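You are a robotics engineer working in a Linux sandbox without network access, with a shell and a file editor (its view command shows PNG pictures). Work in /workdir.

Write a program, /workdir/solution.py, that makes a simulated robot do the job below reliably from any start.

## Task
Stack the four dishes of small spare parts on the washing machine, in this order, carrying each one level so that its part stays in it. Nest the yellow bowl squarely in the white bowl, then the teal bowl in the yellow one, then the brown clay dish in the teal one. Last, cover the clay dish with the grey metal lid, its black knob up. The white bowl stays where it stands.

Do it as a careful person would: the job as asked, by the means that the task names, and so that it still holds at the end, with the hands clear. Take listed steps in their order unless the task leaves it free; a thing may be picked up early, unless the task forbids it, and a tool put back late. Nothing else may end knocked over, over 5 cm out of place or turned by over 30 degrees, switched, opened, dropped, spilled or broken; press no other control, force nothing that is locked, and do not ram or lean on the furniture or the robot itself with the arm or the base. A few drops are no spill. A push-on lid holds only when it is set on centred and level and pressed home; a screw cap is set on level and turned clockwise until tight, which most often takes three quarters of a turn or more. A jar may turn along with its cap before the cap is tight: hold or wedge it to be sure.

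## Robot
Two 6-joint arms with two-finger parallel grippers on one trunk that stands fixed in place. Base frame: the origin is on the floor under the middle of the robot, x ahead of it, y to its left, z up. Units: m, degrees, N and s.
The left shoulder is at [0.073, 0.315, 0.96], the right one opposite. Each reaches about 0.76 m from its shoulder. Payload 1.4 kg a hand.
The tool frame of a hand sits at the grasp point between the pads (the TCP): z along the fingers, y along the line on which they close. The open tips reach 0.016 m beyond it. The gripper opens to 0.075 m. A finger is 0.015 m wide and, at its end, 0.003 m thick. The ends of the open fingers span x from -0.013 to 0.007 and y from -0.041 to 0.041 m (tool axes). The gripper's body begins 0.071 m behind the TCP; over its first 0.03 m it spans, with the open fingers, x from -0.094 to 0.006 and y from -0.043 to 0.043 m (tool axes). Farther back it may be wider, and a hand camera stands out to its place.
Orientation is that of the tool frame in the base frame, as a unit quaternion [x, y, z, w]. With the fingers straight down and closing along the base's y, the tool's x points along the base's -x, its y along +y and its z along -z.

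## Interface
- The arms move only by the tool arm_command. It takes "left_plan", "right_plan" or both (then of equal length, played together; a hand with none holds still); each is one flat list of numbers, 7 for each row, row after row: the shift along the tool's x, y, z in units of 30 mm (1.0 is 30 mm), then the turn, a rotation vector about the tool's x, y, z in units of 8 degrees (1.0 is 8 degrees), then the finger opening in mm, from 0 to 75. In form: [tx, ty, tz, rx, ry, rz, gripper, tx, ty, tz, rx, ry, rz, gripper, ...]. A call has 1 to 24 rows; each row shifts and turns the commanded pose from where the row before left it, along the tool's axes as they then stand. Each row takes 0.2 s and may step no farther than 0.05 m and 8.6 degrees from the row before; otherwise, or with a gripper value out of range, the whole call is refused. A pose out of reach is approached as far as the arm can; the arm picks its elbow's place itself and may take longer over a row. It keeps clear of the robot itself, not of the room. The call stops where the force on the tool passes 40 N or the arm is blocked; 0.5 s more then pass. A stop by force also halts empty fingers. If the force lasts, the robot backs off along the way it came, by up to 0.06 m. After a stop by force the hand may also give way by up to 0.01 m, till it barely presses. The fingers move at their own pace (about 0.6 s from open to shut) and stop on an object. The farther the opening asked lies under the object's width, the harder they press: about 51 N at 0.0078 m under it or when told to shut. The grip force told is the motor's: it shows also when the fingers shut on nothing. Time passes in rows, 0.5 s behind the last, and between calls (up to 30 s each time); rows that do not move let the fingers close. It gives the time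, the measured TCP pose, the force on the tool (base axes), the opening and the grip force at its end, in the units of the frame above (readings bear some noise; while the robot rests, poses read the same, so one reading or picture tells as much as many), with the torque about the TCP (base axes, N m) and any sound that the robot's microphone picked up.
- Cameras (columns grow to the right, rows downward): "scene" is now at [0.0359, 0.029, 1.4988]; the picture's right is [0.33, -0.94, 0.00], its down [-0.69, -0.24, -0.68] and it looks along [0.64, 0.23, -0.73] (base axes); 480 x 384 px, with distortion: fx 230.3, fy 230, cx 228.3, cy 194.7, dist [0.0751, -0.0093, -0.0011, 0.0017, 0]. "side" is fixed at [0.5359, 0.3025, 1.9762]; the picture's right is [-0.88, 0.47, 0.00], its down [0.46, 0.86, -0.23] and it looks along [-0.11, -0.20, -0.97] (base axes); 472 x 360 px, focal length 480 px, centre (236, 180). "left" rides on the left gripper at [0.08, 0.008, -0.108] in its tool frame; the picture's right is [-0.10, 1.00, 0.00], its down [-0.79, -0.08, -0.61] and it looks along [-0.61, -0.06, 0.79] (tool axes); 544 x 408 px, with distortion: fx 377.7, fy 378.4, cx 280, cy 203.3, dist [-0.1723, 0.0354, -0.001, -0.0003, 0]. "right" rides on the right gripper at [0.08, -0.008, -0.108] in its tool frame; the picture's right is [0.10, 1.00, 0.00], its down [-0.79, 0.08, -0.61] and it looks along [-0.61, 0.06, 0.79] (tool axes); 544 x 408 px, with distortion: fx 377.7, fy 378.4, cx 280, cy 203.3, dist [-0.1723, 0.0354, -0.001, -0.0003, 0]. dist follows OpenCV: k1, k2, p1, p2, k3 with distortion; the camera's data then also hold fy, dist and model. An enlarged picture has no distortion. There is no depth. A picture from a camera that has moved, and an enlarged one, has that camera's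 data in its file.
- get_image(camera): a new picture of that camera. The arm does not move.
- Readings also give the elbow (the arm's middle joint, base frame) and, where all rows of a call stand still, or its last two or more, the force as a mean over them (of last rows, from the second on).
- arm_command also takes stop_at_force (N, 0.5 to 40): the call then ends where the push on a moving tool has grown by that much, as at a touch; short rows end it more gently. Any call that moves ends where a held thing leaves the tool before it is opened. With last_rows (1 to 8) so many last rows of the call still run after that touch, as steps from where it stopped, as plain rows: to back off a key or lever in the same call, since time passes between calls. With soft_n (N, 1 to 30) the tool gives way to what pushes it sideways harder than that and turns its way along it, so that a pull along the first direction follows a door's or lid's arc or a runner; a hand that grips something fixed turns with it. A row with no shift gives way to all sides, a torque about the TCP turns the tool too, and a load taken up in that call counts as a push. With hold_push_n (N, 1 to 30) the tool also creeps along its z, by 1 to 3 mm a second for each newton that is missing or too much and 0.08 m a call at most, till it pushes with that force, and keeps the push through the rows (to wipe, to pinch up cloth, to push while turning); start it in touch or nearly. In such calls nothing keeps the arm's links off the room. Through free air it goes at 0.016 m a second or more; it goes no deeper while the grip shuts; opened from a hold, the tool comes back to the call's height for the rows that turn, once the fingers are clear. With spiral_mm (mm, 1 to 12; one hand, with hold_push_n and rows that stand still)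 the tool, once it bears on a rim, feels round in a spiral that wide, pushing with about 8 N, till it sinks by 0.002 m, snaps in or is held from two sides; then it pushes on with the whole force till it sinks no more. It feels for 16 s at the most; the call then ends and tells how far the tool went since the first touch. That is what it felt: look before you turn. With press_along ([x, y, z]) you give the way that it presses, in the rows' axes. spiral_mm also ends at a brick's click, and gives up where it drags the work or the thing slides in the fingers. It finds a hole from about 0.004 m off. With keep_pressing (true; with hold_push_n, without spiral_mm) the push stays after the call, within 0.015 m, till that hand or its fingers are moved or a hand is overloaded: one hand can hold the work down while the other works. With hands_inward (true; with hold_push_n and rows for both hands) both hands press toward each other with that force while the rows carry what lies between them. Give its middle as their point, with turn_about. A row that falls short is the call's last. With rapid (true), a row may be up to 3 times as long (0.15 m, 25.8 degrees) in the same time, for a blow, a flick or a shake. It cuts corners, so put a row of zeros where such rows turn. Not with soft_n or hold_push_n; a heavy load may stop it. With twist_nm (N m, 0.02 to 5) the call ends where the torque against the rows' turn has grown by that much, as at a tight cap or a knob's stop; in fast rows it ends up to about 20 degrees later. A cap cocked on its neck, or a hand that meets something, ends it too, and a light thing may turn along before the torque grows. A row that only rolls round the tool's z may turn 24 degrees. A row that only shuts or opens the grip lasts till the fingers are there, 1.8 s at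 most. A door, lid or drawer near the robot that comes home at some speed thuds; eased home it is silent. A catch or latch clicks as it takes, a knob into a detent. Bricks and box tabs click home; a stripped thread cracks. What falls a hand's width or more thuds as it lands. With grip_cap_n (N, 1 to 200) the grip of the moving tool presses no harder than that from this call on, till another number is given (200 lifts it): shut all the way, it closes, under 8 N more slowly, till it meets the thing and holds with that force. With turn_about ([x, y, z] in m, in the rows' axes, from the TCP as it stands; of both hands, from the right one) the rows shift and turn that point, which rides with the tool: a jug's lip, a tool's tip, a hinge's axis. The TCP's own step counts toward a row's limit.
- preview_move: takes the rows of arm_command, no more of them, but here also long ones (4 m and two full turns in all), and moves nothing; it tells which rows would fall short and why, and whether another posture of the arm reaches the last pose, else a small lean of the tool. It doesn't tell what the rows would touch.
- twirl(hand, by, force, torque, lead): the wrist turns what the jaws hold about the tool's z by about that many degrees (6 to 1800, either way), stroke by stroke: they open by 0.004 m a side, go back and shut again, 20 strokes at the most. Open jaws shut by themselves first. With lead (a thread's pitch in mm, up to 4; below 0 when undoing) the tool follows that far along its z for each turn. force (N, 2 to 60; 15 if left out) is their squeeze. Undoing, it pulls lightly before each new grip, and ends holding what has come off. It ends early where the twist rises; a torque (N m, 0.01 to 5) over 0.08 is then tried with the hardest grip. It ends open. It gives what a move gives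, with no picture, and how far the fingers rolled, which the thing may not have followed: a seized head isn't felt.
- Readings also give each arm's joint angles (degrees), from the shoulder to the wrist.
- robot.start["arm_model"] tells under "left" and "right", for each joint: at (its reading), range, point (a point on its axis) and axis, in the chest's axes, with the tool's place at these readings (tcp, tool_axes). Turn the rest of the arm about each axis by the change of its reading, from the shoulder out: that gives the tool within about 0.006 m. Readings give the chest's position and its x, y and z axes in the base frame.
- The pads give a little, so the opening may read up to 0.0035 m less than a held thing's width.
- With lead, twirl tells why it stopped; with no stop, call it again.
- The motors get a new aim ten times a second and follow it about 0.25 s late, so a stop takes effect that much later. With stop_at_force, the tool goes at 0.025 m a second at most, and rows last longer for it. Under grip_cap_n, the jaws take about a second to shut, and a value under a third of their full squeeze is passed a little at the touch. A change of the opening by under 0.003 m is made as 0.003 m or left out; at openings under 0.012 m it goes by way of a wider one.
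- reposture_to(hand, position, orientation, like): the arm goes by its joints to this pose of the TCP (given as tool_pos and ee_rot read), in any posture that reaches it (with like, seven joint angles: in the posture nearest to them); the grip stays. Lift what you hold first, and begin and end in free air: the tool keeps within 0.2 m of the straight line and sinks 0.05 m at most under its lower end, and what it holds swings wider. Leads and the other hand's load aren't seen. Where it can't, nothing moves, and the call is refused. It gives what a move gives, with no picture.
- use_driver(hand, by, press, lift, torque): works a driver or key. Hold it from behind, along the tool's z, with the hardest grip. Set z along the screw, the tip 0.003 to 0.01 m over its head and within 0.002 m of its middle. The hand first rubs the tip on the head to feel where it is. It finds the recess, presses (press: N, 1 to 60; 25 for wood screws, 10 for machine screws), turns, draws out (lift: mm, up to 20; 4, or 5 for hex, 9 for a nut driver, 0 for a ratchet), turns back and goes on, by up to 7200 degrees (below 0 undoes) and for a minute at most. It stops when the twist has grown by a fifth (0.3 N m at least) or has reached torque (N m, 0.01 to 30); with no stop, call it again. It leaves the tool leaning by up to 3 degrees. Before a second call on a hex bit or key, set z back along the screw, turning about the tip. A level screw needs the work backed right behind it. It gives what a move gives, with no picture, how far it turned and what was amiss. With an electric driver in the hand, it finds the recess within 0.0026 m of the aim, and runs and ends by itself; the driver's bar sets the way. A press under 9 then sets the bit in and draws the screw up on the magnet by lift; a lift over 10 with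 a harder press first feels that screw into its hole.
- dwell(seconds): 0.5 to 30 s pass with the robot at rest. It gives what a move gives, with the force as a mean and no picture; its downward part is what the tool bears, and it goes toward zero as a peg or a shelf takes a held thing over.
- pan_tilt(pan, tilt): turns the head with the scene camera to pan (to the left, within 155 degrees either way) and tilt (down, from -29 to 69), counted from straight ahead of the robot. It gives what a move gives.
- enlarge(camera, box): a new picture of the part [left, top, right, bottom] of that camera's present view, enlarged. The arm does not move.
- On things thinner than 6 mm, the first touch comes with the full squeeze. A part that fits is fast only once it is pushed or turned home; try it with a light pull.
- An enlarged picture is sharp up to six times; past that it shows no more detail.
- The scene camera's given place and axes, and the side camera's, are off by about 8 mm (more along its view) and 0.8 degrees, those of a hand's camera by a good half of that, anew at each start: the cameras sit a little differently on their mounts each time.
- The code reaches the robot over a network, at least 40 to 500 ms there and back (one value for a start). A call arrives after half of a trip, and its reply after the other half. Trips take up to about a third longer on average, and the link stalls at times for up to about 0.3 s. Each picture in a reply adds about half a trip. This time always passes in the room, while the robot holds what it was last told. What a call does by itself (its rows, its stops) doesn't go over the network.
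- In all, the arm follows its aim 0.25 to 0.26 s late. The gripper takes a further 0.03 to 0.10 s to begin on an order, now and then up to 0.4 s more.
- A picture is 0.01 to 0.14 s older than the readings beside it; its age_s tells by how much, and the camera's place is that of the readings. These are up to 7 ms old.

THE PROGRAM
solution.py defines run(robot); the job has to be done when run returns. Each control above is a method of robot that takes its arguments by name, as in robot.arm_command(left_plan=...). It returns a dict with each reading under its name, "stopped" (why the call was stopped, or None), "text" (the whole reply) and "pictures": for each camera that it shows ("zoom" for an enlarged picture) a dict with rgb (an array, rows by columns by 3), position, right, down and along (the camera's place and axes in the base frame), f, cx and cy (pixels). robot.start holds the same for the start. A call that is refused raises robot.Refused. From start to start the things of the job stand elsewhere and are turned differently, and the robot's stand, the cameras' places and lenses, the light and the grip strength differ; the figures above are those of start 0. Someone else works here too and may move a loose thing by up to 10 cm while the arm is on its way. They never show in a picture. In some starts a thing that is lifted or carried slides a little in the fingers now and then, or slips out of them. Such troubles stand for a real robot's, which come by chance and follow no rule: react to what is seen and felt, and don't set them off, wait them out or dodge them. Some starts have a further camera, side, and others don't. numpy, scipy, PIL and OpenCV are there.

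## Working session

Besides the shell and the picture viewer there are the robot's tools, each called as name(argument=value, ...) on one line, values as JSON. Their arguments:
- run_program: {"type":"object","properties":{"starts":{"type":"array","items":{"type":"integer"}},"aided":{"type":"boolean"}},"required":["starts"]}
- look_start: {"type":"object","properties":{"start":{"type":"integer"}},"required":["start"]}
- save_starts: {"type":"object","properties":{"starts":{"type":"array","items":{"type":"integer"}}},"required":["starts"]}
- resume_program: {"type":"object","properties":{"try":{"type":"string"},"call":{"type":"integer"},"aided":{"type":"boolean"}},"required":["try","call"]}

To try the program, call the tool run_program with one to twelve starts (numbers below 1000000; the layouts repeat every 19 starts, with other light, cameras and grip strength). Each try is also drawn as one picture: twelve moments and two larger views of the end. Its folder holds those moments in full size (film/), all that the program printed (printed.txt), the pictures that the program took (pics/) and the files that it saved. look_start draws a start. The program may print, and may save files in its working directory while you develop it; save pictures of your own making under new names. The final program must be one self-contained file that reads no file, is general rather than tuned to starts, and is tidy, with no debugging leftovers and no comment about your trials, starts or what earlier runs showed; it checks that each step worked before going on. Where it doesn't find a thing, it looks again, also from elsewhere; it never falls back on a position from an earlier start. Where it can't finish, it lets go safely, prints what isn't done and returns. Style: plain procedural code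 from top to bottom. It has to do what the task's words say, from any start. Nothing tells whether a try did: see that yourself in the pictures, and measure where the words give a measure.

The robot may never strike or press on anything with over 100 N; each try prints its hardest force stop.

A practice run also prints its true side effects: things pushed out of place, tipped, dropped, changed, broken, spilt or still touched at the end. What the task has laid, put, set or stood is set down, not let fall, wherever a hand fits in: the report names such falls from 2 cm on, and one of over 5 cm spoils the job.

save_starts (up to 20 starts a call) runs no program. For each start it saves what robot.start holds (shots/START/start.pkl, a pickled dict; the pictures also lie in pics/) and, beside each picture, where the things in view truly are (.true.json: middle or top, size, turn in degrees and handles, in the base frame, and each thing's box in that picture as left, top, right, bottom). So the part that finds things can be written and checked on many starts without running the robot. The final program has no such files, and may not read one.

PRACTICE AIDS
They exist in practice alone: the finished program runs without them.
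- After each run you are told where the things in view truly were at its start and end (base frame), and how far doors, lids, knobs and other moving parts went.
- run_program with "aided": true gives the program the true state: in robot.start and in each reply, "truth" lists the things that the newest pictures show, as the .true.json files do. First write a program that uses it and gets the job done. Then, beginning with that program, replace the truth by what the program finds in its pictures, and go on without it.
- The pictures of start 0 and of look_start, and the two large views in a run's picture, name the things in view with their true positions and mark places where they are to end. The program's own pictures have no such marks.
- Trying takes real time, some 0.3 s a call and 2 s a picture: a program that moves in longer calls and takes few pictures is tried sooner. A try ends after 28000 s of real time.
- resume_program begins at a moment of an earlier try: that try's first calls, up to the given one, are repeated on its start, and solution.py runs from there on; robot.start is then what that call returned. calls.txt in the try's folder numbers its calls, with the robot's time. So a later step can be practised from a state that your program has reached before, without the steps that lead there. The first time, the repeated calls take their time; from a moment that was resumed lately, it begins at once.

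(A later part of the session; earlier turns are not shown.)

```bash
cd /workdir && sed -n 1,420p dev/main.py
```

```text
"""Stack the dishes of spare parts on the washing machine and cover them with the lid.

Poses are 4 x 4 matrices in the base frame. A dish's frame has its origin in the middle of
its foot and z up its axis.
"""
import math
from types import SimpleNamespace

import cv2
import numpy as np
from scipy.spatial.transform import Rotation

# ---------------------------------------------------------------------------- the job

ORDER = ["white", "yellow", "teal", "clay", "lid"]
WORDS = {"white": "white bowl", "yellow": "yellow bowl", "teal": "teal bowl", "clay": "clay dish", "lid": "lid"}
WORKTOP = 0.85


def bowl_parts(radius, tint):
    wall = [(radius * r, 0.066 * z) for r, z in ((0.45, 0), (0.78, 0.2), (0.95, 0.6), (1, 1))]
    lip = [(radius + 0.0026, 0.0645), (radius + 0.0026, 0.0665), (radius + 0.001, 0.068)]
    return [(wall, tint), (lip, tint)]


# Each thing is made of convex round parts: a profile of (radius, height) and a colour.
PARTS = {
    "white": bowl_parts(0.074, None),
    "yellow": bowl_parts(0.070, "yellow"),
    "teal": bowl_parts(0.070, "teal"),
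    "clay": [([(0.033, 0), (0.054, 0.011), (0.066, 0.032), (0.0694, 0.056)], "clay")],
    "lid": [([(0.0826, 0.006), (0.045, 0.019), (0.007, 0.021)], None),
            ([(0.007, 0.021), (0.007, 0.032)], "black"),
            ([(0.007, 0.032), (0.0165, 0.036), (0.0165, 0.044), (0.014, 0.046)], "black")],
}
CIRCLES = {"clay": [(0.0655, 0.056), (0.0694, 0.056)]}
RIM = {"white": (0.0766, 0.066), "yellow": (0.0726, 0.066), "teal": (0.0726, 0.066), "clay": (0.0694, 0.056),
       "lid": (0.0826, 0.006), "fingers": (0, 0)}
SEAT = {"yellow": 0.017, "teal": 0.029, "clay": 0.037, "lid": 0.056}  # foot over the foot of the dish below
BITE = {"yellow": 0.014, "teal": 0.020, "clay": 0.020}  # finger tips under the rim
SQUEEZE = {"yellow": 15, "teal": 15, "clay": 35, "lid": 30}
CLEAR = {"white": 0.8, "yellow": 0.8, "teal": 0.8, "clay": 0.55, "lid": 0.8}  # share of a free outline that shows
WALL_LEAN = 7.5
KNOB_HEIGHT = 0.042

# ---------------------------------------------------------------------------- the robot

HANDS = {"left": 1, "right": -1}
UPPER_ARM, FOREARM, FOREARM_CRANK = 0.264, math.hypot(0.245, 0.06), math.atan2(0.06, 0.245)
PLAY = np.array([0.2, 0.62, 0.42, 0.28, 0.32, 0.18])  # degrees by which friction holds each joint back
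# The edges of one open finger that the hand's camera sees, in the tool frame.
FINGER = np.array([(-0.031, 0.0375, -0.016), (-0.007, 0.0375, 0.0155), (0.005, 0.0375, 0.016),
                   (0.0057, 0.0398, 0.015), (0.006, 0.0446, -0.012), (0.006, 0.0526, -0.031)])
# Balls (x, y, z, radius) round the camera, its stalk, the gripper's body and the fingers.
BODY = np.array([(0.08, 0.004, -0.108, 0.016), (0.08, -0.004, -0.108, 0.016), (0.045, 0, -0.125, 0.008),
                 (-0.005, 0.07, -0.085, 0.012), (-0.005, -0.07, -0.085, 0.012), (-0.044, 0, -0.14, 0.04),
                 (-0.044, 0, -0.24, 0.05)])
FINGERS = np.array([(0, side * y, z, 0.008) for side in (1, -1) for y, z in ((0.03, 0.008), (0.036, -0.02), (0.045, -0.055))])

state = SimpleNamespace()


class Setback(Exception):
    """A step did not work; the text says how."""


# ---------------------------------------------------------------------------- geometry

def turn(axis, degrees):
    c, s = math.cos(math.radians(degrees)), math.sin(math.radians(degrees))
    return np.array({"x": [[1, 0, 0], [0, c, -s], [0, s, c]], "y": [[c, 0, s], [0, 1, 0], [-s, 0, c]],
                     "z": [[c, -s, 0], [s, c, 0], [0, 0, 1]]}[axis], float)


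def pose(position, rotation=np.eye(3)):
    M = np.eye(4)
    M[:3, :3], M[:3, 3] = rotation, position
    return M


def apply(M, points):
    return np.asarray(points) @ M[:3, :3].T + M[:3, 3]


def shifted(M, by):
    return pose(M[:3, 3] + by, M[:3, :3])


def backed(M, distance):
    return shifted(M, -distance * M[:3, 2])


def spin(vector):
    return Rotation.from_rotvec(vector).as_matrix()


def gap(A, B):
    """The shift and the rotation vector, in base axes, that lead from A to B."""
    return B[:3, 3] - A[:3, 3], Rotation.from_matrix(B[:3, :3] @ A[:3, :3].T).as_rotvec()


def blend(A, B, share):
    shift, rotation = gap(A, B)
    return pose(A[:3, 3] + share * shift, spin(share * rotation) @ A[:3, :3])


def rim_middle(name, M):
    return apply(M, (0, 0, RIM[name][1]))


def tipped(M, other=np.eye(4)):
    """Degrees between the axes of two dishes, or between a dish's axis and the vertical."""
    return math.degrees(math.acos(np.clip(M[:3, 2] @ other[:3, 2], -1, 1)))


def upright_to(axis):
    """The smallest rotation that takes the vertical to this axis."""
    side = np.cross([0, 0, 1], axis)
    return spin(side / np.sinc(math.acos(np.clip(axis[2], -0.999, 1)) / math.pi))


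def shoulder(hand):
    return np.array([0.06, 0.3 * HANDS[hand], 0.96])


def heading(hand, position):
    x, y = position[:2] - shoulder(hand)[:2]
    return math.degrees(math.atan2(y, x))


def tool_pose(hand, q):
    M = pose(shoulder(hand), turn("z", q[0])) @ pose((0.02, 0, 0), turn("y", q[1]))
    M = M @ pose((0, 0, UPPER_ARM), turn("y", q[2] - 90)) @ pose((0.245, 0, 0.06), turn("y", q[3]))
    return M @ pose((0.074, 0, 0), turn("z", q[4]) @ turn("x", q[5])) @ pose((0.1663, 0, -0.044), turn("y", 90))


def joints(hand, M):
    """Joint angles for a tool pose, and how much reach is to spare (below zero where it can't be had)."""
    wrist = apply(M, (-0.044, 0, -0.1663)) - shoulder(hand)
    swing = math.degrees(math.atan2(wrist[1], wrist[0]))
    A = turn("z", -swing) @ M[:3, :3]
    yaw, pitch = math.degrees(math.asin(np.clip(A[1, 2], -1, 1))), math.atan2(-A[2, 2], A[0, 2])
    B = (turn("y", math.degrees(pitch)) @ turn("z", yaw)).T @ A
    out, up = math.hypot(wrist[0], wrist[1]) - 0.02 - 0.074 * math.cos(pitch), wrist[2] + 0.074 * math.sin(pitch)
    span = math.hypot(out, up)
    bend = math.acos(np.clip((span ** 2 - UPPER_ARM ** 2 - FOREARM ** 2) / (2 * UPPER_ARM * FOREARM), -1, 1))
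    lift = math.atan2(out, up) - math.atan2(FOREARM * math.sin(bend), UPPER_ARM + FOREARM * math.cos(bend))
    elbow = bend + FOREARM_CRANK
    q = np.array([swing, math.degrees(lift), math.degrees(elbow), 90 + math.degrees(pitch - lift - elbow), yaw,
                  math.degrees(math.atan2(B[2, 1], B[1, 1]))])
    to_stop = min(172 - q[2], 87 - abs(q[3]), 87 - abs(q[4]), 116 - abs(q[5]))
    return q, min(UPPER_ARM + FOREARM - span, 0.003 * to_stop)


# ---------------------------------------------------------------------------- fitting outlines to pictures

RING = np.radians(np.arange(0, 360, 3.0))


def circle(radius, height, angles=RING):
    return np.c_[radius * np.cos(angles), radius * np.sin(angles), np.full(len(angles), height)]


def pixels(pic, points, lens=True):
    d = points - pic["position"]
    depth = np.maximum(d @ pic["along"], 0.01)
    x, y = d @ pic["right"] / depth, d @ pic["down"] / depth
    if lens and "dist" in pic:
        k1, k2, p1, p2, k3 = pic["dist"]
        r2 = np.minimum(x * x + y * y, 2.0)
        g = 1 + r2 * (k1 + r2 * (k2 + r2 * k3))
        x, y = x * g + 2 * p1 * x * y + p2 * (r2 + 2 * x * x), y * g + p1 * (r2 + 2 * y * y) + 2 * p2 * x * y
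    return np.stack([pic["f"] * x + pic["cx"], pic.get("fy", pic["f"]) * y + pic["cy"]], -1)


def in_view(pic, uv):
    height, width = pic["rgb"].shape[:2]
    return (uv[..., 0] > 4) & (uv[..., 1] > 4) & (uv[..., 0] < width - 5) & (uv[..., 1] < height - 5)


def colours_at(pic, uv):
    if "soft" not in pic:
        pic["soft"] = cv2.GaussianBlur(pic["rgb"].astype(np.float32), (0, 0), 0.8)
    uv = uv.astype(np.float32)
    return cv2.remap(pic["soft"], uv[..., 0], uv[..., 1], cv2.INTER_LINEAR, borderMode=cv2.BORDER_REPLICATE)


def tinted(tint, rgb):
    """How well colours match a tint, from 0 to 1; for black, a measure of darkness."""
    r, g, b = rgb[..., 0], rgb[..., 1], rgb[..., 2]
    top = rgb.max(-1) + 12
    if tint == "yellow":
        return np.clip(((g - b) / top - 0.2) / 0.15, 0, 1) * (r > 0.9 * g)
    if tint == "teal":
        return np.clip(((np.minimum(g, 1.2 * b) - r) / top - 0.15) / 0.15, 0, 1)
    if tint == "clay":
        return np.clip(((r - np.maximum(g, b)) / top - 0.12) / 0.15, 0, 1) * ((g - b) / top < 0.25)
    return 2.5 * np.log(150 / np.minimum(top, 150))


def finger_edges():
    edges = []
    for side in (1, -1):
        corners = FINGER * [1, side, 1]
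        for a, b, count in zip(corners, corners[1:], (14, 8, 3, 12, 14)):
            points = a + np.outer((np.arange(count) + 0.5) / count, b - a)
            edges.append((points, points + 0.01 * side * (b - a), "black"))
    return edges


def dish_edges(pic, name, M):
    hulls = []
    for profile, tint in PARTS[name]:
        cloud = np.concatenate([circle(r, z) for r, z in profile])
        uv = pixels(pic, apply(M, cloud), lens=False).astype(np.float32)
        ring = cv2.convexHull(uv, returnPoints=False)[:, 0]
        ring = np.r_[ring, ring[0]]
        hulls.append((cloud[ring], uv[ring], np.r_[0, np.cumsum(np.linalg.norm(np.diff(uv[ring], axis=0), axis=1))], tint))
    step = max(hull[2][-1] for hull in hulls) / 200
    edges = [(circle(r, z), circle(r, z, RING + 0.01), None) for r, z in CIRCLES.get(name, ())]
    for cloud, _, way, tint in hulls:
        at = np.arange(0, way[-1], step / 2 if tint == "black" else step)
        points, ahead = (np.stack([np.interp(s, way, c, period=way[-1]) for c in cloud.T], 1) for s in (at, at + 0.5))
        flat = pixels(pic, apply(M, points), lens=False).tolist()
        free = np.ones(len(at), bool)
        for other, border, _, other_tint in hulls:
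            if other is not cloud and other_tint in (tint, "black"):
                free &= [cv2.pointPolygonTest(border, uv, True) < -0.3 for uv in flat]
        edges.append((points[free], ahead[free], tint))
    return edges


def outline(pic, name, M):
    """Points of a thing's outline in its own frame, their outward normals in the picture and their tints."""
    edges = finger_edges() if name == "fingers" else dish_edges(pic, name, M)
    points, ahead = (np.concatenate([edge[k] for edge in edges]) for k in (0, 1))
    along = pixels(pic, apply(M, ahead)) - pixels(pic, apply(M, points))
    normals = np.c_[along[:, 1], -along[:, 0]] / np.maximum(np.linalg.norm(along, axis=1), 1e-9)[:, None]
    return points, normals, np.array([edge[2] for edge in edges for _ in edge[0]], object)


def edge_table(pic, uv, normals, tints, reach, depth):
    """The edges within reach of each outline point, by half pixels: their scores and their exact offsets."""
    deep = int(np.clip(2 * depth, 6, 30))
    offsets = np.arange(-2 * reach - deep, 2 * reach + 7) / 2
    at = uv[:, None] + offsets[None, :, None] * normals[:, None]
    along = np.c_[-normals[:, 1], normals[:, 0]][:, None]
    rgb = sum(colours_at(pic, at + side * along) for side in (-1.5, 0, 1.5)) / 3
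    k = np.arange(deep, len(offsets) - 6)
    slope = np.linalg.norm(rgb[:, k + 1] - rgb[:, k - 1], axis=2)
    score = slope / (slope + 6) * in_view(pic, at[:, k])
    for tint in set(tints) - {None}:
        has = tinted(tint, rgb[tints == tint])
        within = has[:, k - 6] if tint == "black" else np.maximum(has[:, k - 6], has[:, k - deep])
        score[tints == tint] *= 0.15 + 0.85 * np.clip(within - has[:, k + 6], 0, 1)
    before, after = np.roll(slope, 1, 1), np.roll(slope, -1, 1)
    peak = (slope >= before) & (slope > after) & (slope > 2)
    peak[:, [0, -1]] = False
    return score * peak, offsets[k] + peak * 0.25 * (before - after) / np.minimum(before - 2 * slope + after, -1e-3)


def best_step(J, score, exact, reach, z, rng):
    """The change of pose that lays most outline points on edges. J gives their motion; z is the change so far."""
    slack = max(0.6, reach / 12)
    last, wide = score.shape[1] - 1, int(5 * slack)
    padded = np.pad(score, ((0, 0), (wide, wide)))
    near = np.max([padded[:, d:d + last + 1] * math.exp(-0.125 * ((d - wide) / slack) ** 2) for d in range(2 * wide + 1)], 0)

    def merit(steps):
        k = np.clip(np.rint(2 * (steps @ J.T + reach)).astype(int), 0, last)
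        return (near[np.arange(len(J)), k] * (k > 0) * (k < last)).sum(1) - ((z + steps) ** 2).sum(1)

    row, column = np.nonzero(score)
    rows, offsets, scores = J[row], exact[row, column], score[row, column]
    odds = scores ** 3 / np.sqrt(np.bincount(row, scores ** 3)[row])
    picks = rng.choice(len(row), (3000 if reach > 3 else 1, 5), p=odds / odds.sum())
    A, b = rows[picks] / slack, offsets[picks] / slack
    tries = np.linalg.solve(A.transpose(0, 2, 1) @ A + np.eye(5), (np.einsum("nij,ni->nj", A, b) - z)[..., None])[..., 0]
    tries[0] = 0
    best = tries[np.argsort(-merit(tries))[:12]]
    for step in best:
        for _ in range(6):
            weight = scores * np.exp(-0.5 * ((offsets - rows @ step) / (1.3 * slack)) ** 2) / (4 * slack ** 2)
            step[:] = np.linalg.solve((rows.T * weight) @ rows + np.eye(5), rows.T @ (weight * offsets) - z)
    return best[merit(best).argmax()]


def fit(pic, name, guess, shift, tip):
    """Fit a thing's outline, about `shift` metres and `tip` degrees from a guess.

    Gives the pose, the share of the outline in view that lies on edges, and the doubt of the position in metres.
    """
    rng = np.random.default_rng(0)
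    spread = np.r_[np.ones(3) * shift, np.radians([tip, tip])]
    pivot = rim_middle(name, guess)

    def moved(z):
        R = spin(np.r_[z[3:] * spread[3:], 0])
        return pose(pivot + z[:3] * spread[:3] + R @ (guess[:3, 3] - pivot), R @ guess[:3, :3])

    scale = pic["f"] / max((pivot - pic["position"]) @ pic["along"], 0.08)
    widest, z = int(np.clip(2.5 * np.max(shift) * scale, 8, 90)), np.zeros(5)
    for reach in (widest, max(widest // 2, 8), max(widest // 4, 8), 7, 3):
        points, normals, tints = outline(pic, name, moved(z))
        uv = pixels(pic, apply(moved(z), points))
        J = np.stack([((pixels(pic, apply(moved(z + 0.01 * e), points)) - uv) * normals).sum(1) / 0.01 for e in np.eye(5)], 1)
        score, exact = edge_table(pic, uv, normals, tints, reach, 0.006 * scale)
        pic["dbg"] = uv, 0 * uv[:, 0]  #DBG
        if np.count_nonzero(score) < 20:
            return guess, 0.0, np.inf
        step = best_step(J, score, exact, reach, z, rng)
        z = z + step
    hit = (score * (abs(exact - (J @ step)[:, None]) < 1.2)).max(1)
    doubt = np.sqrt(np.diag(np.linalg.inv((J.T * hit) @ J / 4 + np.eye(5)))) * spread
    pic["dbg"] = uv, hit  #DBG
    dbg_fit(pic, name, guess, shift, tip, moved(z), hit.sum() / max(in_view(pic, uv).sum(), 60), np.linalg.norm(doubt[:3]))  #DBG
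    return moved(z), hit.sum() / max(in_view(pic, uv).sum(), 60), np.linalg.norm(doubt[:3])


def best_fit(pic, name, guess, shift, tip):
    """Fit near the guess, or farther from it where that matches clearly better."""
    near, far = fit(pic, name, guess, shift, tip), fit(pic, name, guess, min(3 * shift, 0.025), 2 * tip)
    return (far if far[1] > near[1] + 0.08 else near)[:2]


def looks_right(pic, name, M):
    """Whether the lid shows its black knob and the white bowl its pale inside; the others' tints count in the fit."""
    if name not in ("white", "lid"):
        return True
    rings = ((0.004, 0.045), (0.008, 0.045), (0.012, 0.045)) if name == "lid" else ((0.06, 0.05), (0.048, 0.05), (0.03, 0.05))
    uv = pixels(pic, apply(M, np.concatenate([circle(r, z, RING[::4]) for r, z in rings])))
    rgb = colours_at(pic, uv[None])[0][in_view(pic, uv)]
    return len(rgb) > 10 and np.mean(tinted("black", rgb) > 1 if name == "lid" else pale(rgb)) > 0.4


def pale(rgb):
    return (rgb.max(-1) > 60) & (rgb.min(-1) > 0.6 * rgb.max(-1))


def likely_places(pic, name, foot):
    """Where a thing with its foot at this height shows its rim and colour, the best place first."""
    radius, height = RIM[name]
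    cell = 0.0025
    x, y = np.meshgrid(np.arange(0.2, 1.05, cell), np.arange(-0.6, 0.7, cell), indexing="ij")

    def plan_view(z):
        uv = pixels(pic, np.stack([x, y, np.full(x.shape, foot + z)], -1))
        return colours_at(pic, uv), in_view(pic, uv)

    def mean_under(image, kernel):
        return cv2.filter2D(image.astype(np.float32), -1, (kernel / kernel.sum()).astype(np.float32))

    top, seen = plan_view(height)
    gx, gy = (cv2.Sobel(top, cv2.CV_32F, *order) / 8 for order in ((0, 1), (1, 0)))
    norm = seen / ((gx * gx + gy * gy).sum(2) + 30)
    u, v = np.meshgrid(*[np.arange(-40, 41) * cell] * 2, indexing="ij")
    r, angle = np.hypot(u, v), np.arctan2(v, u)
    ring = np.exp(-0.5 * ((r - radius + 0.001) / 0.002) ** 2).astype(np.float32)
    score = sum(cv2.filter2D((part.sum(2) * norm).astype(np.float32), -1, (ring * wave / ring.sum()).astype(np.float32))
                for part, wave in ((gx * gx - gy * gy, np.cos(2 * angle)), (2 * gx * gy, np.sin(2 * angle))))
    if name == "lid":
        knob = tinted("black", plan_view(KNOB_HEIGHT)[0]) > 1
        score *= mean_under(pale(top), r < radius) * mean_under(knob, r < 0.013)
    else:
        score *= mean_under(pale(top) if name == "white" else tinted(name, top), r < radius - 0.005)
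    places = []
    for _ in range(4):
        i, j = np.unravel_index(score.argmax(), score.shape)
        if score[i, j] > 0.03:
            places.append(pose((x[i, j], y[i, j], foot)))
        score[np.hypot(x - x[i, j], y - y[i, j]) < 0.04] = 0
    return places


# ---------------------------------------------------------------------------- looking

def head_picture(middle=None, half=0.105):
    """An enlarged picture from the head: of the room round a point, or of the whole worktop."""
    head = state.head
    height, width = head["rgb"].shape[:2]
    if middle is None:
        uv = pixels(head, np.array([(x, y, WORKTOP) for x in (0.33, 0.9) for y in (-0.42, 0.52)]))
        low, high = uv.min(0), uv.max(0)
    else:
        size = half * head["f"] / ((middle - head["position"]) @ head["along"]) * np.array([1.25, 1])
        low, high = pixels(head, middle) - size, pixels(head, middle) + size
    low = np.clip(low, 0, (width - 30, height - 30))
    high = np.clip(high, low + 24, (width, height))
    reply = state.robot.enlarge(camera="scene", box=[int(v) for v in (*low, *high)])
    dbg_pic(reply, "scene")  #DBG
    return reply["pictures"]["zoom"]


def hand_picture(hand):
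    reply = state.robot.get_image(camera=hand)
    dbg_pic(reply, hand)  #DBG
    pic = dict(reply["pictures"][hand])
    pic["position"] = pic["position"] - reading(hand)[:3, :3] @ state.mount.get(hand, np.zeros(3))
    return pic


def calibrate(hand):
    """Find where the hand's camera truly sits, from the place of the open fingers in its picture."""
    if hand not in state.mount:
        tool = reading(hand)
        seen, match, _ = fit(hand_picture(hand), "fingers", tool, 0.005, 0.01)
        if match > 0.6:
            state.mount[hand] = tool[:3, :3].T @ (seen[:3, 3] - tool[:3, 3])


def head_look(name, guess, shift=0.012, tip=2.0, least=0.5):
    """A thing's pose as the head sees it, near a guess; None if it isn't there."""
    pic = head_picture(apply(guess, (0, 0, 0.035)))
    seen, match = best_fit(pic, name, guess, shift, tip)
    return seen if match > least * CLEAR[name] and looks_right(pic, name, seen) else None


def search(name, overview):
    foot = state.where[name][2, 3] if name in state.stack and name in state.where else state.worktop
    taken = [M[:2, 3] for other, M in state.where.items() if other != name and not {name, other} <= set(state.stack)]
```

```bash
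cd /workdir && sed -n 420,813p dev/main.py
```

```text
    taken = [M[:2, 3] for other, M in state.where.items() if other != name and not {name, other} <= set(state.stack)]
    for guess in likely_places(overview, name, foot):
        if all(np.linalg.norm(place - guess[:2, 3]) > 0.07 for place in taken):
            seen = head_look(name, guess, 0.015, 1.0, 0.65)
            if seen is not None:
                return seen
    return None


# ---------------------------------------------------------------------------- moving

def reading(hand):
    return pose(state.reply[hand + "_tool_pos"], Rotation.from_quat(state.reply[hand + "_ee_rot"]).as_matrix())


def follow(hand, poses, openings=None, **options):
    """Send the tool through these poses, one a row, leading each joint by its play."""
    openings = openings or [state.opening[hand]] * len(poses)
    for first in range(0, len(poses), 24):
        plan = []
        for goal, opening in zip(poses[first:first + 24], openings[first:first + 24]):
            q = joints(hand, goal)[0]
            change = q - joints(hand, state.aim[hand])[0]
            state.lead[hand] += (PLAY * np.sign(change) - state.lead[hand]) * np.minimum(abs(change) / 0.35, 1)
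            sent = tool_pose(hand, q + state.lead[hand]) @ np.linalg.inv(tool_pose(hand, q)) @ goal
            step = np.linalg.inv(state.sent[hand]) @ sent
            plan += [*step[:3, 3] / 0.03, *Rotation.from_matrix(step[:3, :3]).as_rotvec(degrees=True) / 8, opening]
            state.aim[hand], state.sent[hand], state.opening[hand] = goal, sent, opening
        state.reply = state.robot.arm_command(**{hand + "_plan": [float(v) for v in plan]}, **options)
        dbg_move(hand)  #DBG
        if state.reply["stopped"] or "out of reach" in state.reply["text"]:
            start_from_reading(hand)
        if state.reply["stopped"]:
            raise Setback(f"the {hand} arm was stopped: {state.reply['stopped']}")


def start_from_reading(hand):
    state.aim[hand], state.sent[hand], state.lead[hand] = reading(hand), reading(hand), np.zeros(6)


def eased(path, pace):
    """Poses along path(0..1) that start and end gently and lie at most `pace` metres apart."""
    probes = [path(s) for s in np.linspace(0, 1, 21)]
    longest = max(max(np.linalg.norm(shift), 0.25 * np.linalg.norm(rotation)) for shift, rotation in map(gap, probes, probes[1:]))
    count = max(2, math.ceil(20 * longest * 1.6 / pace))
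    return [path(0.5 - 0.5 * math.cos(math.pi * k / count)) for k in range(1, count + 1)]


def move(hand, goal, pace=0.02):
    start = state.aim[hand]
    follow(hand, eased(lambda s: blend(start, goal, s), pace))


def swing(hand, goal):
    """Go to a pose joint by joint, so that the whole way is within reach."""
    a, b = joints(hand, state.aim[hand])[0], joints(hand, goal)[0]
    follow(hand, eased(lambda s: tool_pose(hand, a + s * (b - a)), 0.028))


def steer(hand, goal, pace=0.015, within=0.0015, tries=5):
    """Bring the tool's reading to a pose, making up for sag and friction."""
    for _ in range(tries):
        shift, rotation = gap(reading(hand), goal)
        if np.linalg.norm(shift) < within and np.linalg.norm(rotation) < 8 * within:
            break
        aim = pose(state.aim[hand][:3, 3] + shift, spin(rotation) @ state.aim[hand][:3, :3])
        lead = np.linalg.norm(gap(goal, aim)[0])
        move(hand, blend(goal, aim, min(1, (0.04 if state.held else 0.02) / max(lead, 1e-6))), pace)


def set_fingers(hand, *openings, **options):
    follow(hand, [state.aim[hand]] * len(openings), list(openings), **options)


def drawn_back(hand, tool):
    """A pose high and near the shoulder, with the arm pointing the same way."""
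    return tool_pose(hand, (joints(hand, tool)[0][0], -10, 90, 45, 0, 0))


def park(hand):
    swing(hand, tool_pose(hand, (35 * HANDS[hand], 0, 80, 55, 0, 0)))
    set_fingers(hand, 75)
    state.busy = None


# ---------------------------------------------------------------------------- planning

def grip_in_dish(name, side, tilt):
    """The tool in the frame of a dish that it holds by the knob, or by the wall on the dish's +x side."""
    lean = 0 if name == "lid" else WALL_LEAN
    R = turn("y", lean) @ turn("z", -90 * side) @ turn("y", 180 - tilt)
    if name == "lid":
        return pose((0, 0, KNOB_HEIGHT), R)
    bite = BITE[name]
    corner = (0.068 - bite * math.tan(math.radians(lean)), -side * bite * math.tan(math.radians(tilt)) / 2, RIM[name][1] - bite)
    return pose(corner - R @ (0.007, 0, 0.016), R)


def facing(hand, M, bearing):
    """A dish's pose, turned about its axis so that its +x side lies at this bearing from the arm's heading."""
    return pose(M[:3, 3], upright_to(M[:3, 2]) @ turn("z", heading(hand, M[:3, 3]) + bearing))


def clearance(tool, balls, names):
    """The least distance of balls on the tool from the worktop and from the named things."""
    points = apply(tool, balls[:, :3])
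    least = points[:, 2] - state.worktop - 0.008
    for name in names:
        foot = state.where[name][:3, 3]
        away = np.linalg.norm(points[:, :2] - foot[:2], axis=1)
        solids = ((0.083, 0.012), (0.055, 0.021), (0.017, 0.046)) if name == "lid" else ((RIM[name][0], RIM[name][1] + 0.002),)
        for radius, height in solids:
            beside, over = away - radius, points[:, 2] - foot[2] - height
            least = np.minimum(least, np.where((beside > 0) & (over > 0), np.hypot(beside, over), np.maximum(beside, over)))
    return (least - balls[:, 3]).min()


def strain(hand, tools, balls, names):
    """A cost that grows as poses come near the end of the arm's reach or near other things."""
    spare = min(joints(hand, tool)[1] for tool in tools)
    room = min(clearance(tool, balls, names) for tool in tools)
    return (max(0, 0.03 - spare) / 0.01) ** 2 + (max(0, 0.022 - room) / 0.006) ** 2 + 100 * (spare < 0) + 100 * (room < 0.003)


def choose_grip(name, goal, over):
    """The hand, grip and bearings that best serve both to pick a thing up and to bring it by way of `over` to `goal`."""
    others = [other for other in state.where if other != name]
    best = None
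    for hand in HANDS:
        for side in (1, -1):
            bearings = [side * b for b in (range(60, 121, 15) if name == "lid" else range(110, 161, 10))]
            for tilt in range(35, 66, 5):
                grip = grip_in_dish(name, side, tilt)
                picks, places = [], []
                for bearing in bearings:
                    tool = facing(hand, state.where[name], bearing) @ grip
                    bias = abs(abs(bearing) - (90 if name == "lid" else 125)) / 60
                    tools = (backed(tool, 0.09), backed(tool, 0.045), tool, shifted(tool, (0, 0, 0.02)))
                    picks.append((bias + strain(hand, tools, np.r_[BODY, FINGERS], others), bearing))
                    tools = [facing(hand, M, bearing) @ grip for M in (over, goal)]
                    places.append((bias + strain(hand, tools + [backed(tools[1], 0.05)], BODY, others), bearing))
                cost = min(picks)[0] + min(places)[0] + abs(tilt - 42) / 12 + 1.5 * (side != HANDS[hand])
                if best is None or cost < best.cost:
                    best = SimpleNamespace(cost=cost, hand=hand, grip=grip, pick=min(picks)[1], place=min(places)[1], tilt=tilt)
    print("plan", name, best.hand, best.pick, best.place, best.tilt, round(best.cost, 1))  #DBG
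    return best


def within_reach(hand, tool, spare=0.012):
    """The pose, drawn in toward the shoulder as far as the arm needs."""
    inward = -turn("z", heading(hand, tool[:3, 3]))[:, 0]
    for pull in np.arange(0, 0.12, 0.005):
        if joints(hand, shifted(tool, pull * inward))[1] >= spare:
            return shifted(tool, pull * inward)
    return tool


# ---------------------------------------------------------------------------- the steps

def hand_look(hand, name, guess, shift, tip):
    """A thing's pose as the hand's camera sees it, near a guess."""
    pic = hand_picture(hand)
    seen, match = best_fit(pic, name, guess, shift, tip)
    if match < 0.45 * CLEAR[name] or not looks_right(pic, name, seen):
        raise Setback("it is no longer where it was seen")
    return seen


def pick_up(name, plan):
    """Close in on a thing by the hand's camera and grip it."""
    hand, seen = plan.hand, state.where[name]
    view = backed(facing(hand, seen, plan.pick) @ plan.grip, 0.10)
    state.busy = hand
    swing(hand, drawn_back(hand, view))
    swing(hand, within_reach(hand, shifted(view, (0, 0, 0.06))))
    move(hand, view)
    calibrate(hand)
    seen = hand_look(hand, name, seen, 0.015, 4)
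    steer(hand, backed(facing(hand, seen, plan.pick) @ plan.grip, 0.045), within=0.003)
    if name != "lid":
        set_fingers(hand, 45)
    for _ in range(5):
        seen = hand_look(hand, name, seen, 0.005, 2)
        tool = facing(hand, seen, plan.pick) @ plan.grip
        miss = np.linalg.norm(gap(reading(hand), tool)[0])
        if miss < 0.0025:
            break
        steer(hand, tool)
    if miss > 0.007:
        raise Setback("the fingers don't get round it")
    dbg_truth("before close", name, hand)  #DBG
    set_fingers(hand, *((60, 50) if name == "lid" else (36, 28, 22)))
    set_fingers(hand, 0, 0, grip_cap_n=5)
    dbg_truth("touch", name, hand)  #DBG
    set_fingers(hand, 0, 0, grip_cap_n=SQUEEZE[name])
    dbg_truth("closed", name, hand)  #DBG
    if not gripping(hand):
        raise Setback("the fingers shut on nothing")
    felt = facing(hand, seen, plan.pick)
    state.held = SimpleNamespace(name=name, hand=hand, hold=np.linalg.inv(reading(hand)) @ felt, trail=[],
                                 shift=rim_middle(name, state.where[name]) - rim_middle(name, felt),
                                 rotation=upright_to(state.where[name][:3, 2]) @ upright_to(felt[:3, 2]).T)


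def gripping(hand):
    return state.opening[hand] == 0 and state.reply[hand + "_grip_width"] > 0.0008


def watch(shift=0.004, tip=2):
    """See from the head where the held thing is, and note how that differs from the arm's reading."""
    held = state.held
    if not gripping(held.hand):
        raise Setback("it slipped out of the fingers")
    felt = reading(held.hand) @ held.hold
    R = held.rotation @ felt[:3, :3]
    guess = pose(rim_middle(held.name, felt) + held.shift - R[:, 2] * RIM[held.name][1], R)
    seen = head_look(held.name, guess, shift, tip, 0.35)
    if seen is None:
        raise Setback("the head doesn't see it in the hand")
    held.shift = rim_middle(held.name, seen) - rim_middle(held.name, felt)
    held.rotation = upright_to(seen[:3, 2]) @ upright_to(felt[:3, 2]).T
    return seen


def carry_to(goal, bearing, pace=0.012, within=0.0012, tries=4):
    """Bring the held thing to a pose as the head sees it."""
    held = state.held
    R = held.rotation.T @ facing(held.hand, goal, bearing)[:3, :3]
    dish = pose(rim_middle(held.name, goal) - held.shift - R[:, 2] * RIM[held.name][1], R)
    steer(held.hand, within_reach(held.hand, dish @ np.linalg.inv(held.hold), 0.001), pace, within, tries)


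def bear_down(seat, bearing):
    """Lower the held thing in small steps, keeping it level and centred, till what lies under it bears it."""
    name, hand, excess = state.held.name, state.held.hand, 0
    carry_to(shifted(seat, (0, 0, 0.026)), bearing, within=0.002, tries=2)
    seen = watch()
    for _ in range(20):
        off = rim_middle(name, seen) - rim_middle(name, seat)
        aside = np.linalg.norm(off[:2])
        step = 0.004 if aside < 0.002 or excess else 0.002
        before = reading(hand) @ state.held.hold
        pivot, R = rim_middle(name, before), spin(0.7 * np.cross(seen[:3, 2], seat[:3, 2]))
        move(hand, pose(pivot - 0.7 * off * (1, 1, 0) - (0, 0, step), R) @ pose(-pivot) @ state.aim[hand])
        felt = pivot - rim_middle(name, reading(hand) @ state.held.hold)
        before, seen = seen, watch(0.003, 1.5)
        sunk = (felt[2] + before[2, 3] - seen[2, 3]) / 2
        excess = 0 if sunk > 0.7 * step else excess + step - sunk
        print("   bear", ((rim_middle(name, seen) - rim_middle(name, seat)) * 1000).round(1), np.degrees(seen[:2, 2]).round(1), "sunk %.1f excess %.1f" % (sunk * 1000, excess * 1000))  #DBG
        dbg_truth("down", name, hand)  #DBG
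        if sunk < 0.0015 and excess > (0.007 if off[2] < 0.012 and aside < 0.002 else 0.013):
            break
        if off[2] < -0.022:
            raise Setback("nothing bears it where it should come to rest")
    return seen


def let_go(hand):
    """Open the fingers a little, draw the hand away and park it."""
    if state.opening[hand] == 0:
        width = 1000 * state.reply[hand + "_grip_width"]
        set_fingers(hand, width + 11, width + 15, width + 20, width + 20)
    state.held = None
    if state.aim[hand][2, 3] < 1.1 and state.busy == hand:
        move(hand, within_reach(hand, shifted(backed(state.aim[hand], 0.045), (0, 0, 0.012)), 0.001), 0.01)
        move(hand, within_reach(hand, shifted(backed(state.aim[hand], 0.06), (0, 0, 0.02))))
        swing(hand, drawn_back(hand, state.aim[hand]))
    park(hand)


def seat_on(name, below):
    """Where a thing comes to rest on the one below it: bowls level, the lid flat on the rim."""
    base = state.where[below]
    R = base[:3, :3] if name == "lid" else np.eye(3)
    return pose(rim_middle(below, base) + R[:, 2] * (SEAT[name] - RIM[below][1]), R)


def above(name, below):
    return pose(rim_middle(below, state.where[below]) + (0, 0, 0.025))


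def put_on(name, below):
    source, home = state.where[name], state.home[name]
    plan = choose_grip(name, seat_on(name, below), above(name, below))
    pick_up(name, plan)
    hand, trail = plan.hand, state.held.trail
    trail.append(reading(hand))
    carry_to(shifted(source, (0, 0, 0.016)), plan.pick, 0.008, 0.003, 3)
    watch(0.008, 4)
    dbg_truth("lifted", name, hand)  #DBG
    trail.append(reading(hand))
    over = above(name, below)
    if np.linalg.norm(source[:2, 3] - over[:2, 3]) < 0.12:
        carry_to(pose((*source[:2, 3], over[2, 3])), plan.pick, within=0.004, tries=2)
    way = (over[:3, 3] - home[:3, 3]) * (1, 1, 0)
    distance = np.linalg.norm(way)
    beside = shifted(over, -way * np.clip(0.175 / distance, 1 - 0.05 / distance, 1))
    carry_to(beside, plan.pick, within=0.004, tries=2)
    watch(0.006, 3)
    dbg_truth("beside", name, hand)  #DBG
    trail.append(reading(hand))
    seen = head_look(below, state.where[below], 0.004, 2, 0.7)
    if seen is not None:
        state.where[below] = seen
    over = above(name, below)
    for share in (0.2, 0.45, 1):
        carry_to(blend(beside, over, share), plan.pick + share * (plan.place - plan.pick), tries=1)
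        dbg_truth("way", name, hand)  #DBG
    for _ in range(3):
        seen = watch(0.005, 2)
        print("   over", ((seen[:3, 3] - over[:3, 3]) * 1000).round(1), round(tipped(seen), 1))  #DBG
        if np.linalg.norm(gap(seen, over)[0]) < 0.006 and tipped(seen) < 2.5:
            break
        carry_to(over, plan.place, within=0.002, tries=2)
    trail.append(reading(hand))
    seat = seat_on(name, below)
    seen = bear_down(seat, plan.place)
    if seen[2, 3] > seat[2, 3] + 0.016:
        raise Setback("it comes to rest too high")
    dbg_truth("seated", name, hand)  #DBG
    let_go(hand)
    dbg_truth("clear", name, hand)  #DBG


def back_out():
    """After a setback: put back what is still held the way it came, and take the hand away."""
    hand = state.busy
    if hand is None:
        return
    if state.held and gripping(hand):
        for tool in reversed(state.held.trail):
            steer(hand, tool, 0.012, 0.003, 3)
        move(hand, shifted(state.aim[hand], (0, 0, -0.008)))
    let_go(hand)


def stands_on(name, below):
    """Look whether a thing sits squarely on the one below it."""
    seat = seat_on(name, below)
    seen = head_look(name, seat, 0.008, 5)
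    if seen is None:
        return False
    state.where[name] = seen
    off = rim_middle(name, seen) - rim_middle(name, seat)
    print("   stands?", name, (off * 1000).round(1), np.degrees(seen[:2, 2]).round(1))  #DBG
    return np.linalg.norm(off[:2]) < 0.01 and off[2] < 0.014 and tipped(seen) < 6


def survey(names):
    """Find these things afresh."""
    overview = None
    for name in names:
        seen = head_look(name, state.where[name], 0.015, 4, 0.7) if name in state.where else None
        if seen is None:
            overview = overview or head_picture()
            seen = search(name, overview)
        if seen is None:
            raise Setback(f"the {WORDS[name]} is nowhere to be seen")
        state.where[name] = seen


def run(robot):
    state.robot, state.reply, state.head = robot, robot.start, robot.start["pictures"]["scene"]
    state.aim, state.sent, state.lead = {}, {}, {}
    for hand in HANDS:
        start_from_reading(hand)
    state.opening = {hand: 75 for hand in HANDS}
    state.mount, state.where, state.busy, state.held = {}, {}, None, None
    state.stack, state.worktop = ["white"], WORKTOP
    for hand in HANDS:
        move(hand, shifted(state.aim[hand], (0, 0, 0.09)))
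        park(hand)
        calibrate(hand)
    survey(ORDER[1:] + ORDER[:1])
    state.worktop = np.median([M[2, 3] for M in state.where.values()])
    state.home = dict(state.where)
    for below, name in zip(ORDER, ORDER[1:]):
        for _ in range(4):
            try:
                put_on(name, below)
            except Setback as setback:
                print(f"The {WORDS[name]}: {setback}.")
                dbg_truth("SETBACK", name, state.busy or "left")  #DBG
                back_out()
            if stands_on(name, below):
                state.stack.append(name)
                break
            survey([name])
            if np.linalg.norm(state.where[name][:2, 3] - state.where[below][:2, 3]) > 0.12:
                state.home[name] = state.where[name]
                survey([below])
        else:
            print("Not done")
            return
```

```bash
cd /workdir && for f in dbg.py build.sh pr.sh pp.py mv.py lg.py parts.py t2.py exp1.py bias.py; do echo "=== $f"; cat dev/$f; done
```

```text
=== dbg.py


import pickle, traceback
np.set_printoptions(precision=4, suppress=True, linewidth=160)
LOG = dict(pics=[], fits=[], moves=[])
import builtins
OUT = []
def print(*a):
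    OUT.append(" ".join(str(v) for v in a))
def dbg_names(things):
    out = {}
    for t in things or ():
        n = {"bowl": "white", "clay bowl": "clay", "pot lid": "lid", "coat button": "button", "tap washer": "washer", "thread reel": "reel", "hex nut": "nut"}.get(t["name"])
        if t["name"] == "plastic bowl":
            n = "plastic"
            for u in things:
                if u["name"] in ("mill bowl", "fruit bowl") and np.linalg.norm(np.subtract(u["top"], t["centre"])) < 0.0295 and abs(np.linalg.norm(np.subtract(u["top"], t["centre"])) - 0.028) < 0.0016:
                    n = "yellow" if u["name"] == "mill bowl" else "teal"
        if t["name"] == "breakfast bowl":
            out.setdefault("white", dict(centre=[t["top"][0], t["top"][1], t["top"][2] + 0.028], tilt=-1, yaw=t["yaw"]))
        if n:
            out[n] = t
    return out
def dbg_pic(reply, cam):
    pic = list(reply["pictures"].values())[0]
    pic["n"] = len(LOG["pics"])
    state.truth = dbg_names(reply.get("truth"))
    LOG["pics"].append(dict(cam=cam, pic={k: v for k, v in pic.items() if k != "rgb"}, png=cv2.imencode(".png", pic["rgb"])[1], truth=state.truth, t=state.reply["time_s"],
                            tools={h: reading(h) for h in HANDS}))
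def dbg_fit(pic, name, guess, shift, tip, M, match, doubt):
    LOG["fits"].append(dict(n=pic.get("n"), position=pic["position"], name=name, guess=guess, shift=shift, tip=tip, M=M, match=match, doubt=doubt, dbg=pic["dbg"]))
    if pic.get("n") is None or not hasattr(state, "reply") or (len(LOG["fits"]) > 1 and LOG["fits"][-2]["n"] == pic["n"] and LOG["fits"][-2]["name"] == name and match < LOG["fits"][-2]["match"] + 0.08):
        return
    t = getattr(state, "truth", {}).get(name)
    err = "" if not t else " err %s" % ((apply(M, (0, 0, {"clay": 0.028, "lid": 0.023}.get(name, 0.033))) - t["centre"]) * 1000).round(0)
    print("  fit %d %s %s d %s tilt %s m %.2f c %d dbt %.1f%s" % (pic["n"], LOG["pics"][pic["n"]]["cam"], name, ((rim_middle(name, M) - rim_middle(name, guess)) * 1000).round(1),
          np.degrees(M[:2, 2]).round(1) if name != "fingers" else "", match, looks_right(pic, name, M), doubt * 1000, err))
def dbg_move(hand):
    r = state.reply
    LOG["moves"].append(dict(hand=hand, aim=state.aim[hand], sent=state.sent[hand], read=reading(hand), t=r["time_s"], force=r[hand + "_wrist_force"], width=r[hand + "_grip_width"], truth=dbg_names(r.get("truth"))))
    for k, v in r.items():
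        if any(w in k for w in ("reach", "sound", "hear", "micro")) or (k == "stopped" and v):
            print("  !! t", r["time_s"], k, v)
def dbg_truth(tag, name, hand):
    r = state.reply
    t = dbg_names(r.get("truth"))
    print(" ", tag, "t", r["time_s"], "w", r[hand + "_grip_width"], r[hand + "_finger_force"], "F", r[hand + "_wrist_force"], "lag", (gap(state.aim[hand], reading(hand))[0] * 1000).round(0),
          *["| %s %s %s %s" % (n, t[n]["centre"], t[n].get("tilt"), t[n].get("yaw")) for n in (ORDER[ORDER.index(name) - 1], name) if n in t],
          *["| part %s %s" % ((np.subtract(t[p]["centre"], t[name]["centre"])[:2] * 1000).round(), t[p]["tilt"]) for p in [dict(yellow="button", teal="washer", clay="reel").get(name)] if p in t and name in t])
plain_run = run
def run(robot):
    try:
        plain_run(robot)
    except Exception:
        print(traceback.format_exc())
    pickle.dump(LOG, open("log.pkl", "wb"))
    open("dbg.txt", "w").write("\n".join(OUT) + "\n")
    builtins.print("\n".join(l[:170] for l in OUT if l.startswith(("The ", "Not", "Trace", "Done")) or "stands?" in l or "!!" in l))
=== build.sh
cd /workdir; cat dev/main.py dev/dbg.py > solution.py; python3 -m py_compile solution.py
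=== pr.sh
# usage: pr.sh RUN[:START] [grep pattern] [width]
r=${1%%:*}; s='*'; case $1 in *:*) s=${1##*:};; esac
for d in /workdir/runs/$(printf %03d $r)_start$s; do echo "== $d"; f=$d/dbg.txt; [ -f $f ] || f=$d/printed.txt; grep -v '^\.\.\.\.' $f | grep -E "${2:-.}" | sed 's/, /,/g; s/\[ */[/g; s/  */ /g' | cut -c1-${3:-210}; done
=== pp.py
exec(open('/workdir/dev/lg.py').read())
cols=int(sys.argv[1]);w=int(sys.argv[2]);ims=[]
for a in sys.argv[3:]:
    if ':' in a: L=load(a)
    elif a[0]=='f':
        fs=[f for f in L['fits'] if f['n']==int(a[1:])]
        f=max(fs,key=lambda f:f['match']+.08*(f is fs[0]));ims.append(overlay(fitpic(L,f),w,'%d %s %.2f'%(f['n'],f['name'],f['match'])))
    else:
        im=getpic(L,int(a))['rgb'][...,::-1];k=w/im.shape[1];im=cv2.resize(im,None,fx=k,fy=k,interpolation=cv2.INTER_AREA).copy();cv2.putText(im,a,(3,14),0,.5,(255,0,255),1);ims.append(im)
grid(ims,cols)
=== mv.py
exec(open('/workdir/dev/lg.py').read())
np.set_printoptions(precision=1,suppress=True,linewidth=220,floatmode='fixed')
L=load(sys.argv[1]);names=sys.argv[4:]
for m in L['moves']:
    if float(sys.argv[2])<=m['t']<=float(sys.argv[3]):
        h=m['hand'];q,sp=joints(h,m['read']);ss=joints(h,m.get('sent',m['aim']))[1]
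        print(m['t'],h[0],m['read'][:3,3]*1000,q,'spare %.0f/%.0f'%(sp*1000,ss*1000),'F',np.array(m['force']),'w',m['width'],*['%s %s %s %s'%(n,m['truth'][n]['centre'],m['truth'][n]['tilt'],m['truth'][n]['yaw']) for n in names if n in m['truth']])
=== lg.py
exec(open('/workdir/dev/main.py').read());exec(open('/workdir/dev/dbg.py').read())
exec(open('/workdir/dev/util.py').read())
import glob,sys,builtins
print=builtins.print
def load(run):
    r,_,s=str(run).partition(':')
    d=sorted(glob.glob('/workdir/runs/%03d_start%s'%(int(r),s or '*')))[0]
    return pickle.load(open(d+'/log.pkl','rb'))
def getpic(L,n):
    p=dict(L['pics'][n]['pic']);p['rgb']=cv2.imdecode(L['pics'][n]['png'],1);return p
def fitpic(L,f):
    p=getpic(L,f['n']);p['position']=f['position'];p['dbg']=f['dbg'];return p
=== parts.py
exec(open('/workdir/dev/lg.py').read())
L=load(sys.argv[1])
last={}
for m in L['moves']:
    for n,d in (('button','yellow'),('washer','teal'),('reel','clay'),('nut','white')):
        t=m['truth'].get(n);u=m['truth'].get(d)
        if t and u:
            rel=(np.subtract(t['centre'],u['centre'])*1000).round(0);key=(*rel,t['tilt'])
            if n not in last or np.abs(np.subtract(last[n],key)).max()>=2.5:
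                last[n]=key
                print(m['t'],n,rel,'tilt',t['tilt'],'yaw',t['yaw'],'| dish',u['centre'],u['tilt'],u['yaw'],t['size'] if m['t']<20 else '')
=== t2.py
exec(open('/workdir/solution.py').read())
import json,time
for s in range(19):
    S0=pickle.load(open(f'shots/{s}/start.pkl','rb'));th=json.load(open(f'shots/{s}/pics/000_side.true.json'))['things']+json.load(open(f'shots/{s}/pics/000_scene.true.json'))['things']
    t=dbg_names(th);W=np.array(t['white']['centre'])
    tr={'white':W,'yellow':W+[-.06,.2,0],'teal':W+[.12,-.19,0],'clay':W+[.12,.18,0],'lid':np.array(t['lid']['centre'])}
    out=[]
    for n in ORDER:
        P=likely_places(S0['pictures']['scene'],n);d=[np.linalg.norm(p[:2,3]-tr[n][:2]) for p in P]
        out.append('%s %d/%d'%(n,next((i for i,x in enumerate(d) if x<.04),-1),len(P)))
    print(s,*out)
    state.where={n:pose((*tr[n][:2],.85)) for n in ORDER};state.worktop=.85
    for below,name in zip(ORDER,ORDER[1:]):
        base=state.where[below];seat=pose(base[:3,3]+(0,0,SEAT[name]));over=pose(rim_middle(below,base)+(0,0,.016))
        choose_grip(name,seat,over);state.where[name]=seat
=== exp1.py

def plain_run(robot):
    state.robot, state.reply = robot, robot.dwell(seconds=0.5)
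    state.aim = {hand: reading(hand) for hand in HANDS}
    state.opening = {"left": 45, "right": 75}
    state.mount = {}
    h = "left"
    def rep(tag):
        t = dbg_names(state.reply.get("truth"))
        b, y = t.get("button"), t.get("yellow")
        print(tag, state.reply["time_s"], b and y and ((np.subtract(b["centre"], y["centre"]) * 1000).round(), b["tilt"], b["yaw"], y["centre"], y["tilt"], y["yaw"]),
              y and (apply(np.linalg.inv(reading(h)), y["centre"]) * 1000).round(), state.reply["left_grip_width"], state.reply["left_finger_force"])
    rep("start")
    for o in (36, 30, 24, 20.5, 17, 13.5, 10, 6.5, 3.2):
        set_fingers(h, o)
        rep(o)
    set_fingers(h, 0, 0, grip_cap_n=12)
    rep(0)
    for k in range(16):
        follow(h, [shifted(state.aim[h], (0, 0, 0.005))])
        rep(k)
    for d in ((0.04, -0.06, 0), (-0.04, 0.06, 0)):
        move(h, shifted(state.aim[h], d), 0.015)
        rep(d)
=== bias.py
exec(open('/workdir/dev/lg.py').read())
np.set_printoptions(precision=1,suppress=True,linewidth=200,floatmode='fixed')
C={"clay": 0.028, "lid": 0.023}
tot={}
for run in sys.argv[1:]:
  L=load(run);rows={}
  W=[f for f in L['fits'] if f['name']=='white'][0]['M']
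  best={}
  for f in L['fits']:
    if f['n'] is not None and (f['n'] not in best or f['match']>best[f['n']]['match']+.08): best[f['n']]=f
  for f in best.values():
    P=L['pics'][f['n']];t=P['truth'].get(f['name'])
    if P['cam']!='scene' or not t or f['match']<.3: continue
    e=(apply(f['M'],(0,0,C.get(f['name'],.033)))-t['centre'])*1000
    if np.linalg.norm(f['M'][:2,3]-W[:2,3])>.02 or abs(e).max()>35: continue
    held=min(np.linalg.norm(T[:3,3]-t['centre']) for T in P['tools'].values())<.1
    rows.setdefault((f['name'],held),[]).append(e)
  w=np.mean(rows[('white',False)],0)
  print(run,'white',w,*['| %s%s %d %s'%(k[0],'*'*int(k[1]),len(v),np.mean(v,0)-w) for k,v in rows.items() if k[0]!='white'])
  for k,v in rows.items(): tot.setdefault(k,[]).append(np.mean(v,0)-w)
for k,v in tot.items(): print(k,len(v),np.mean(v,0),np.std(v,0))
```

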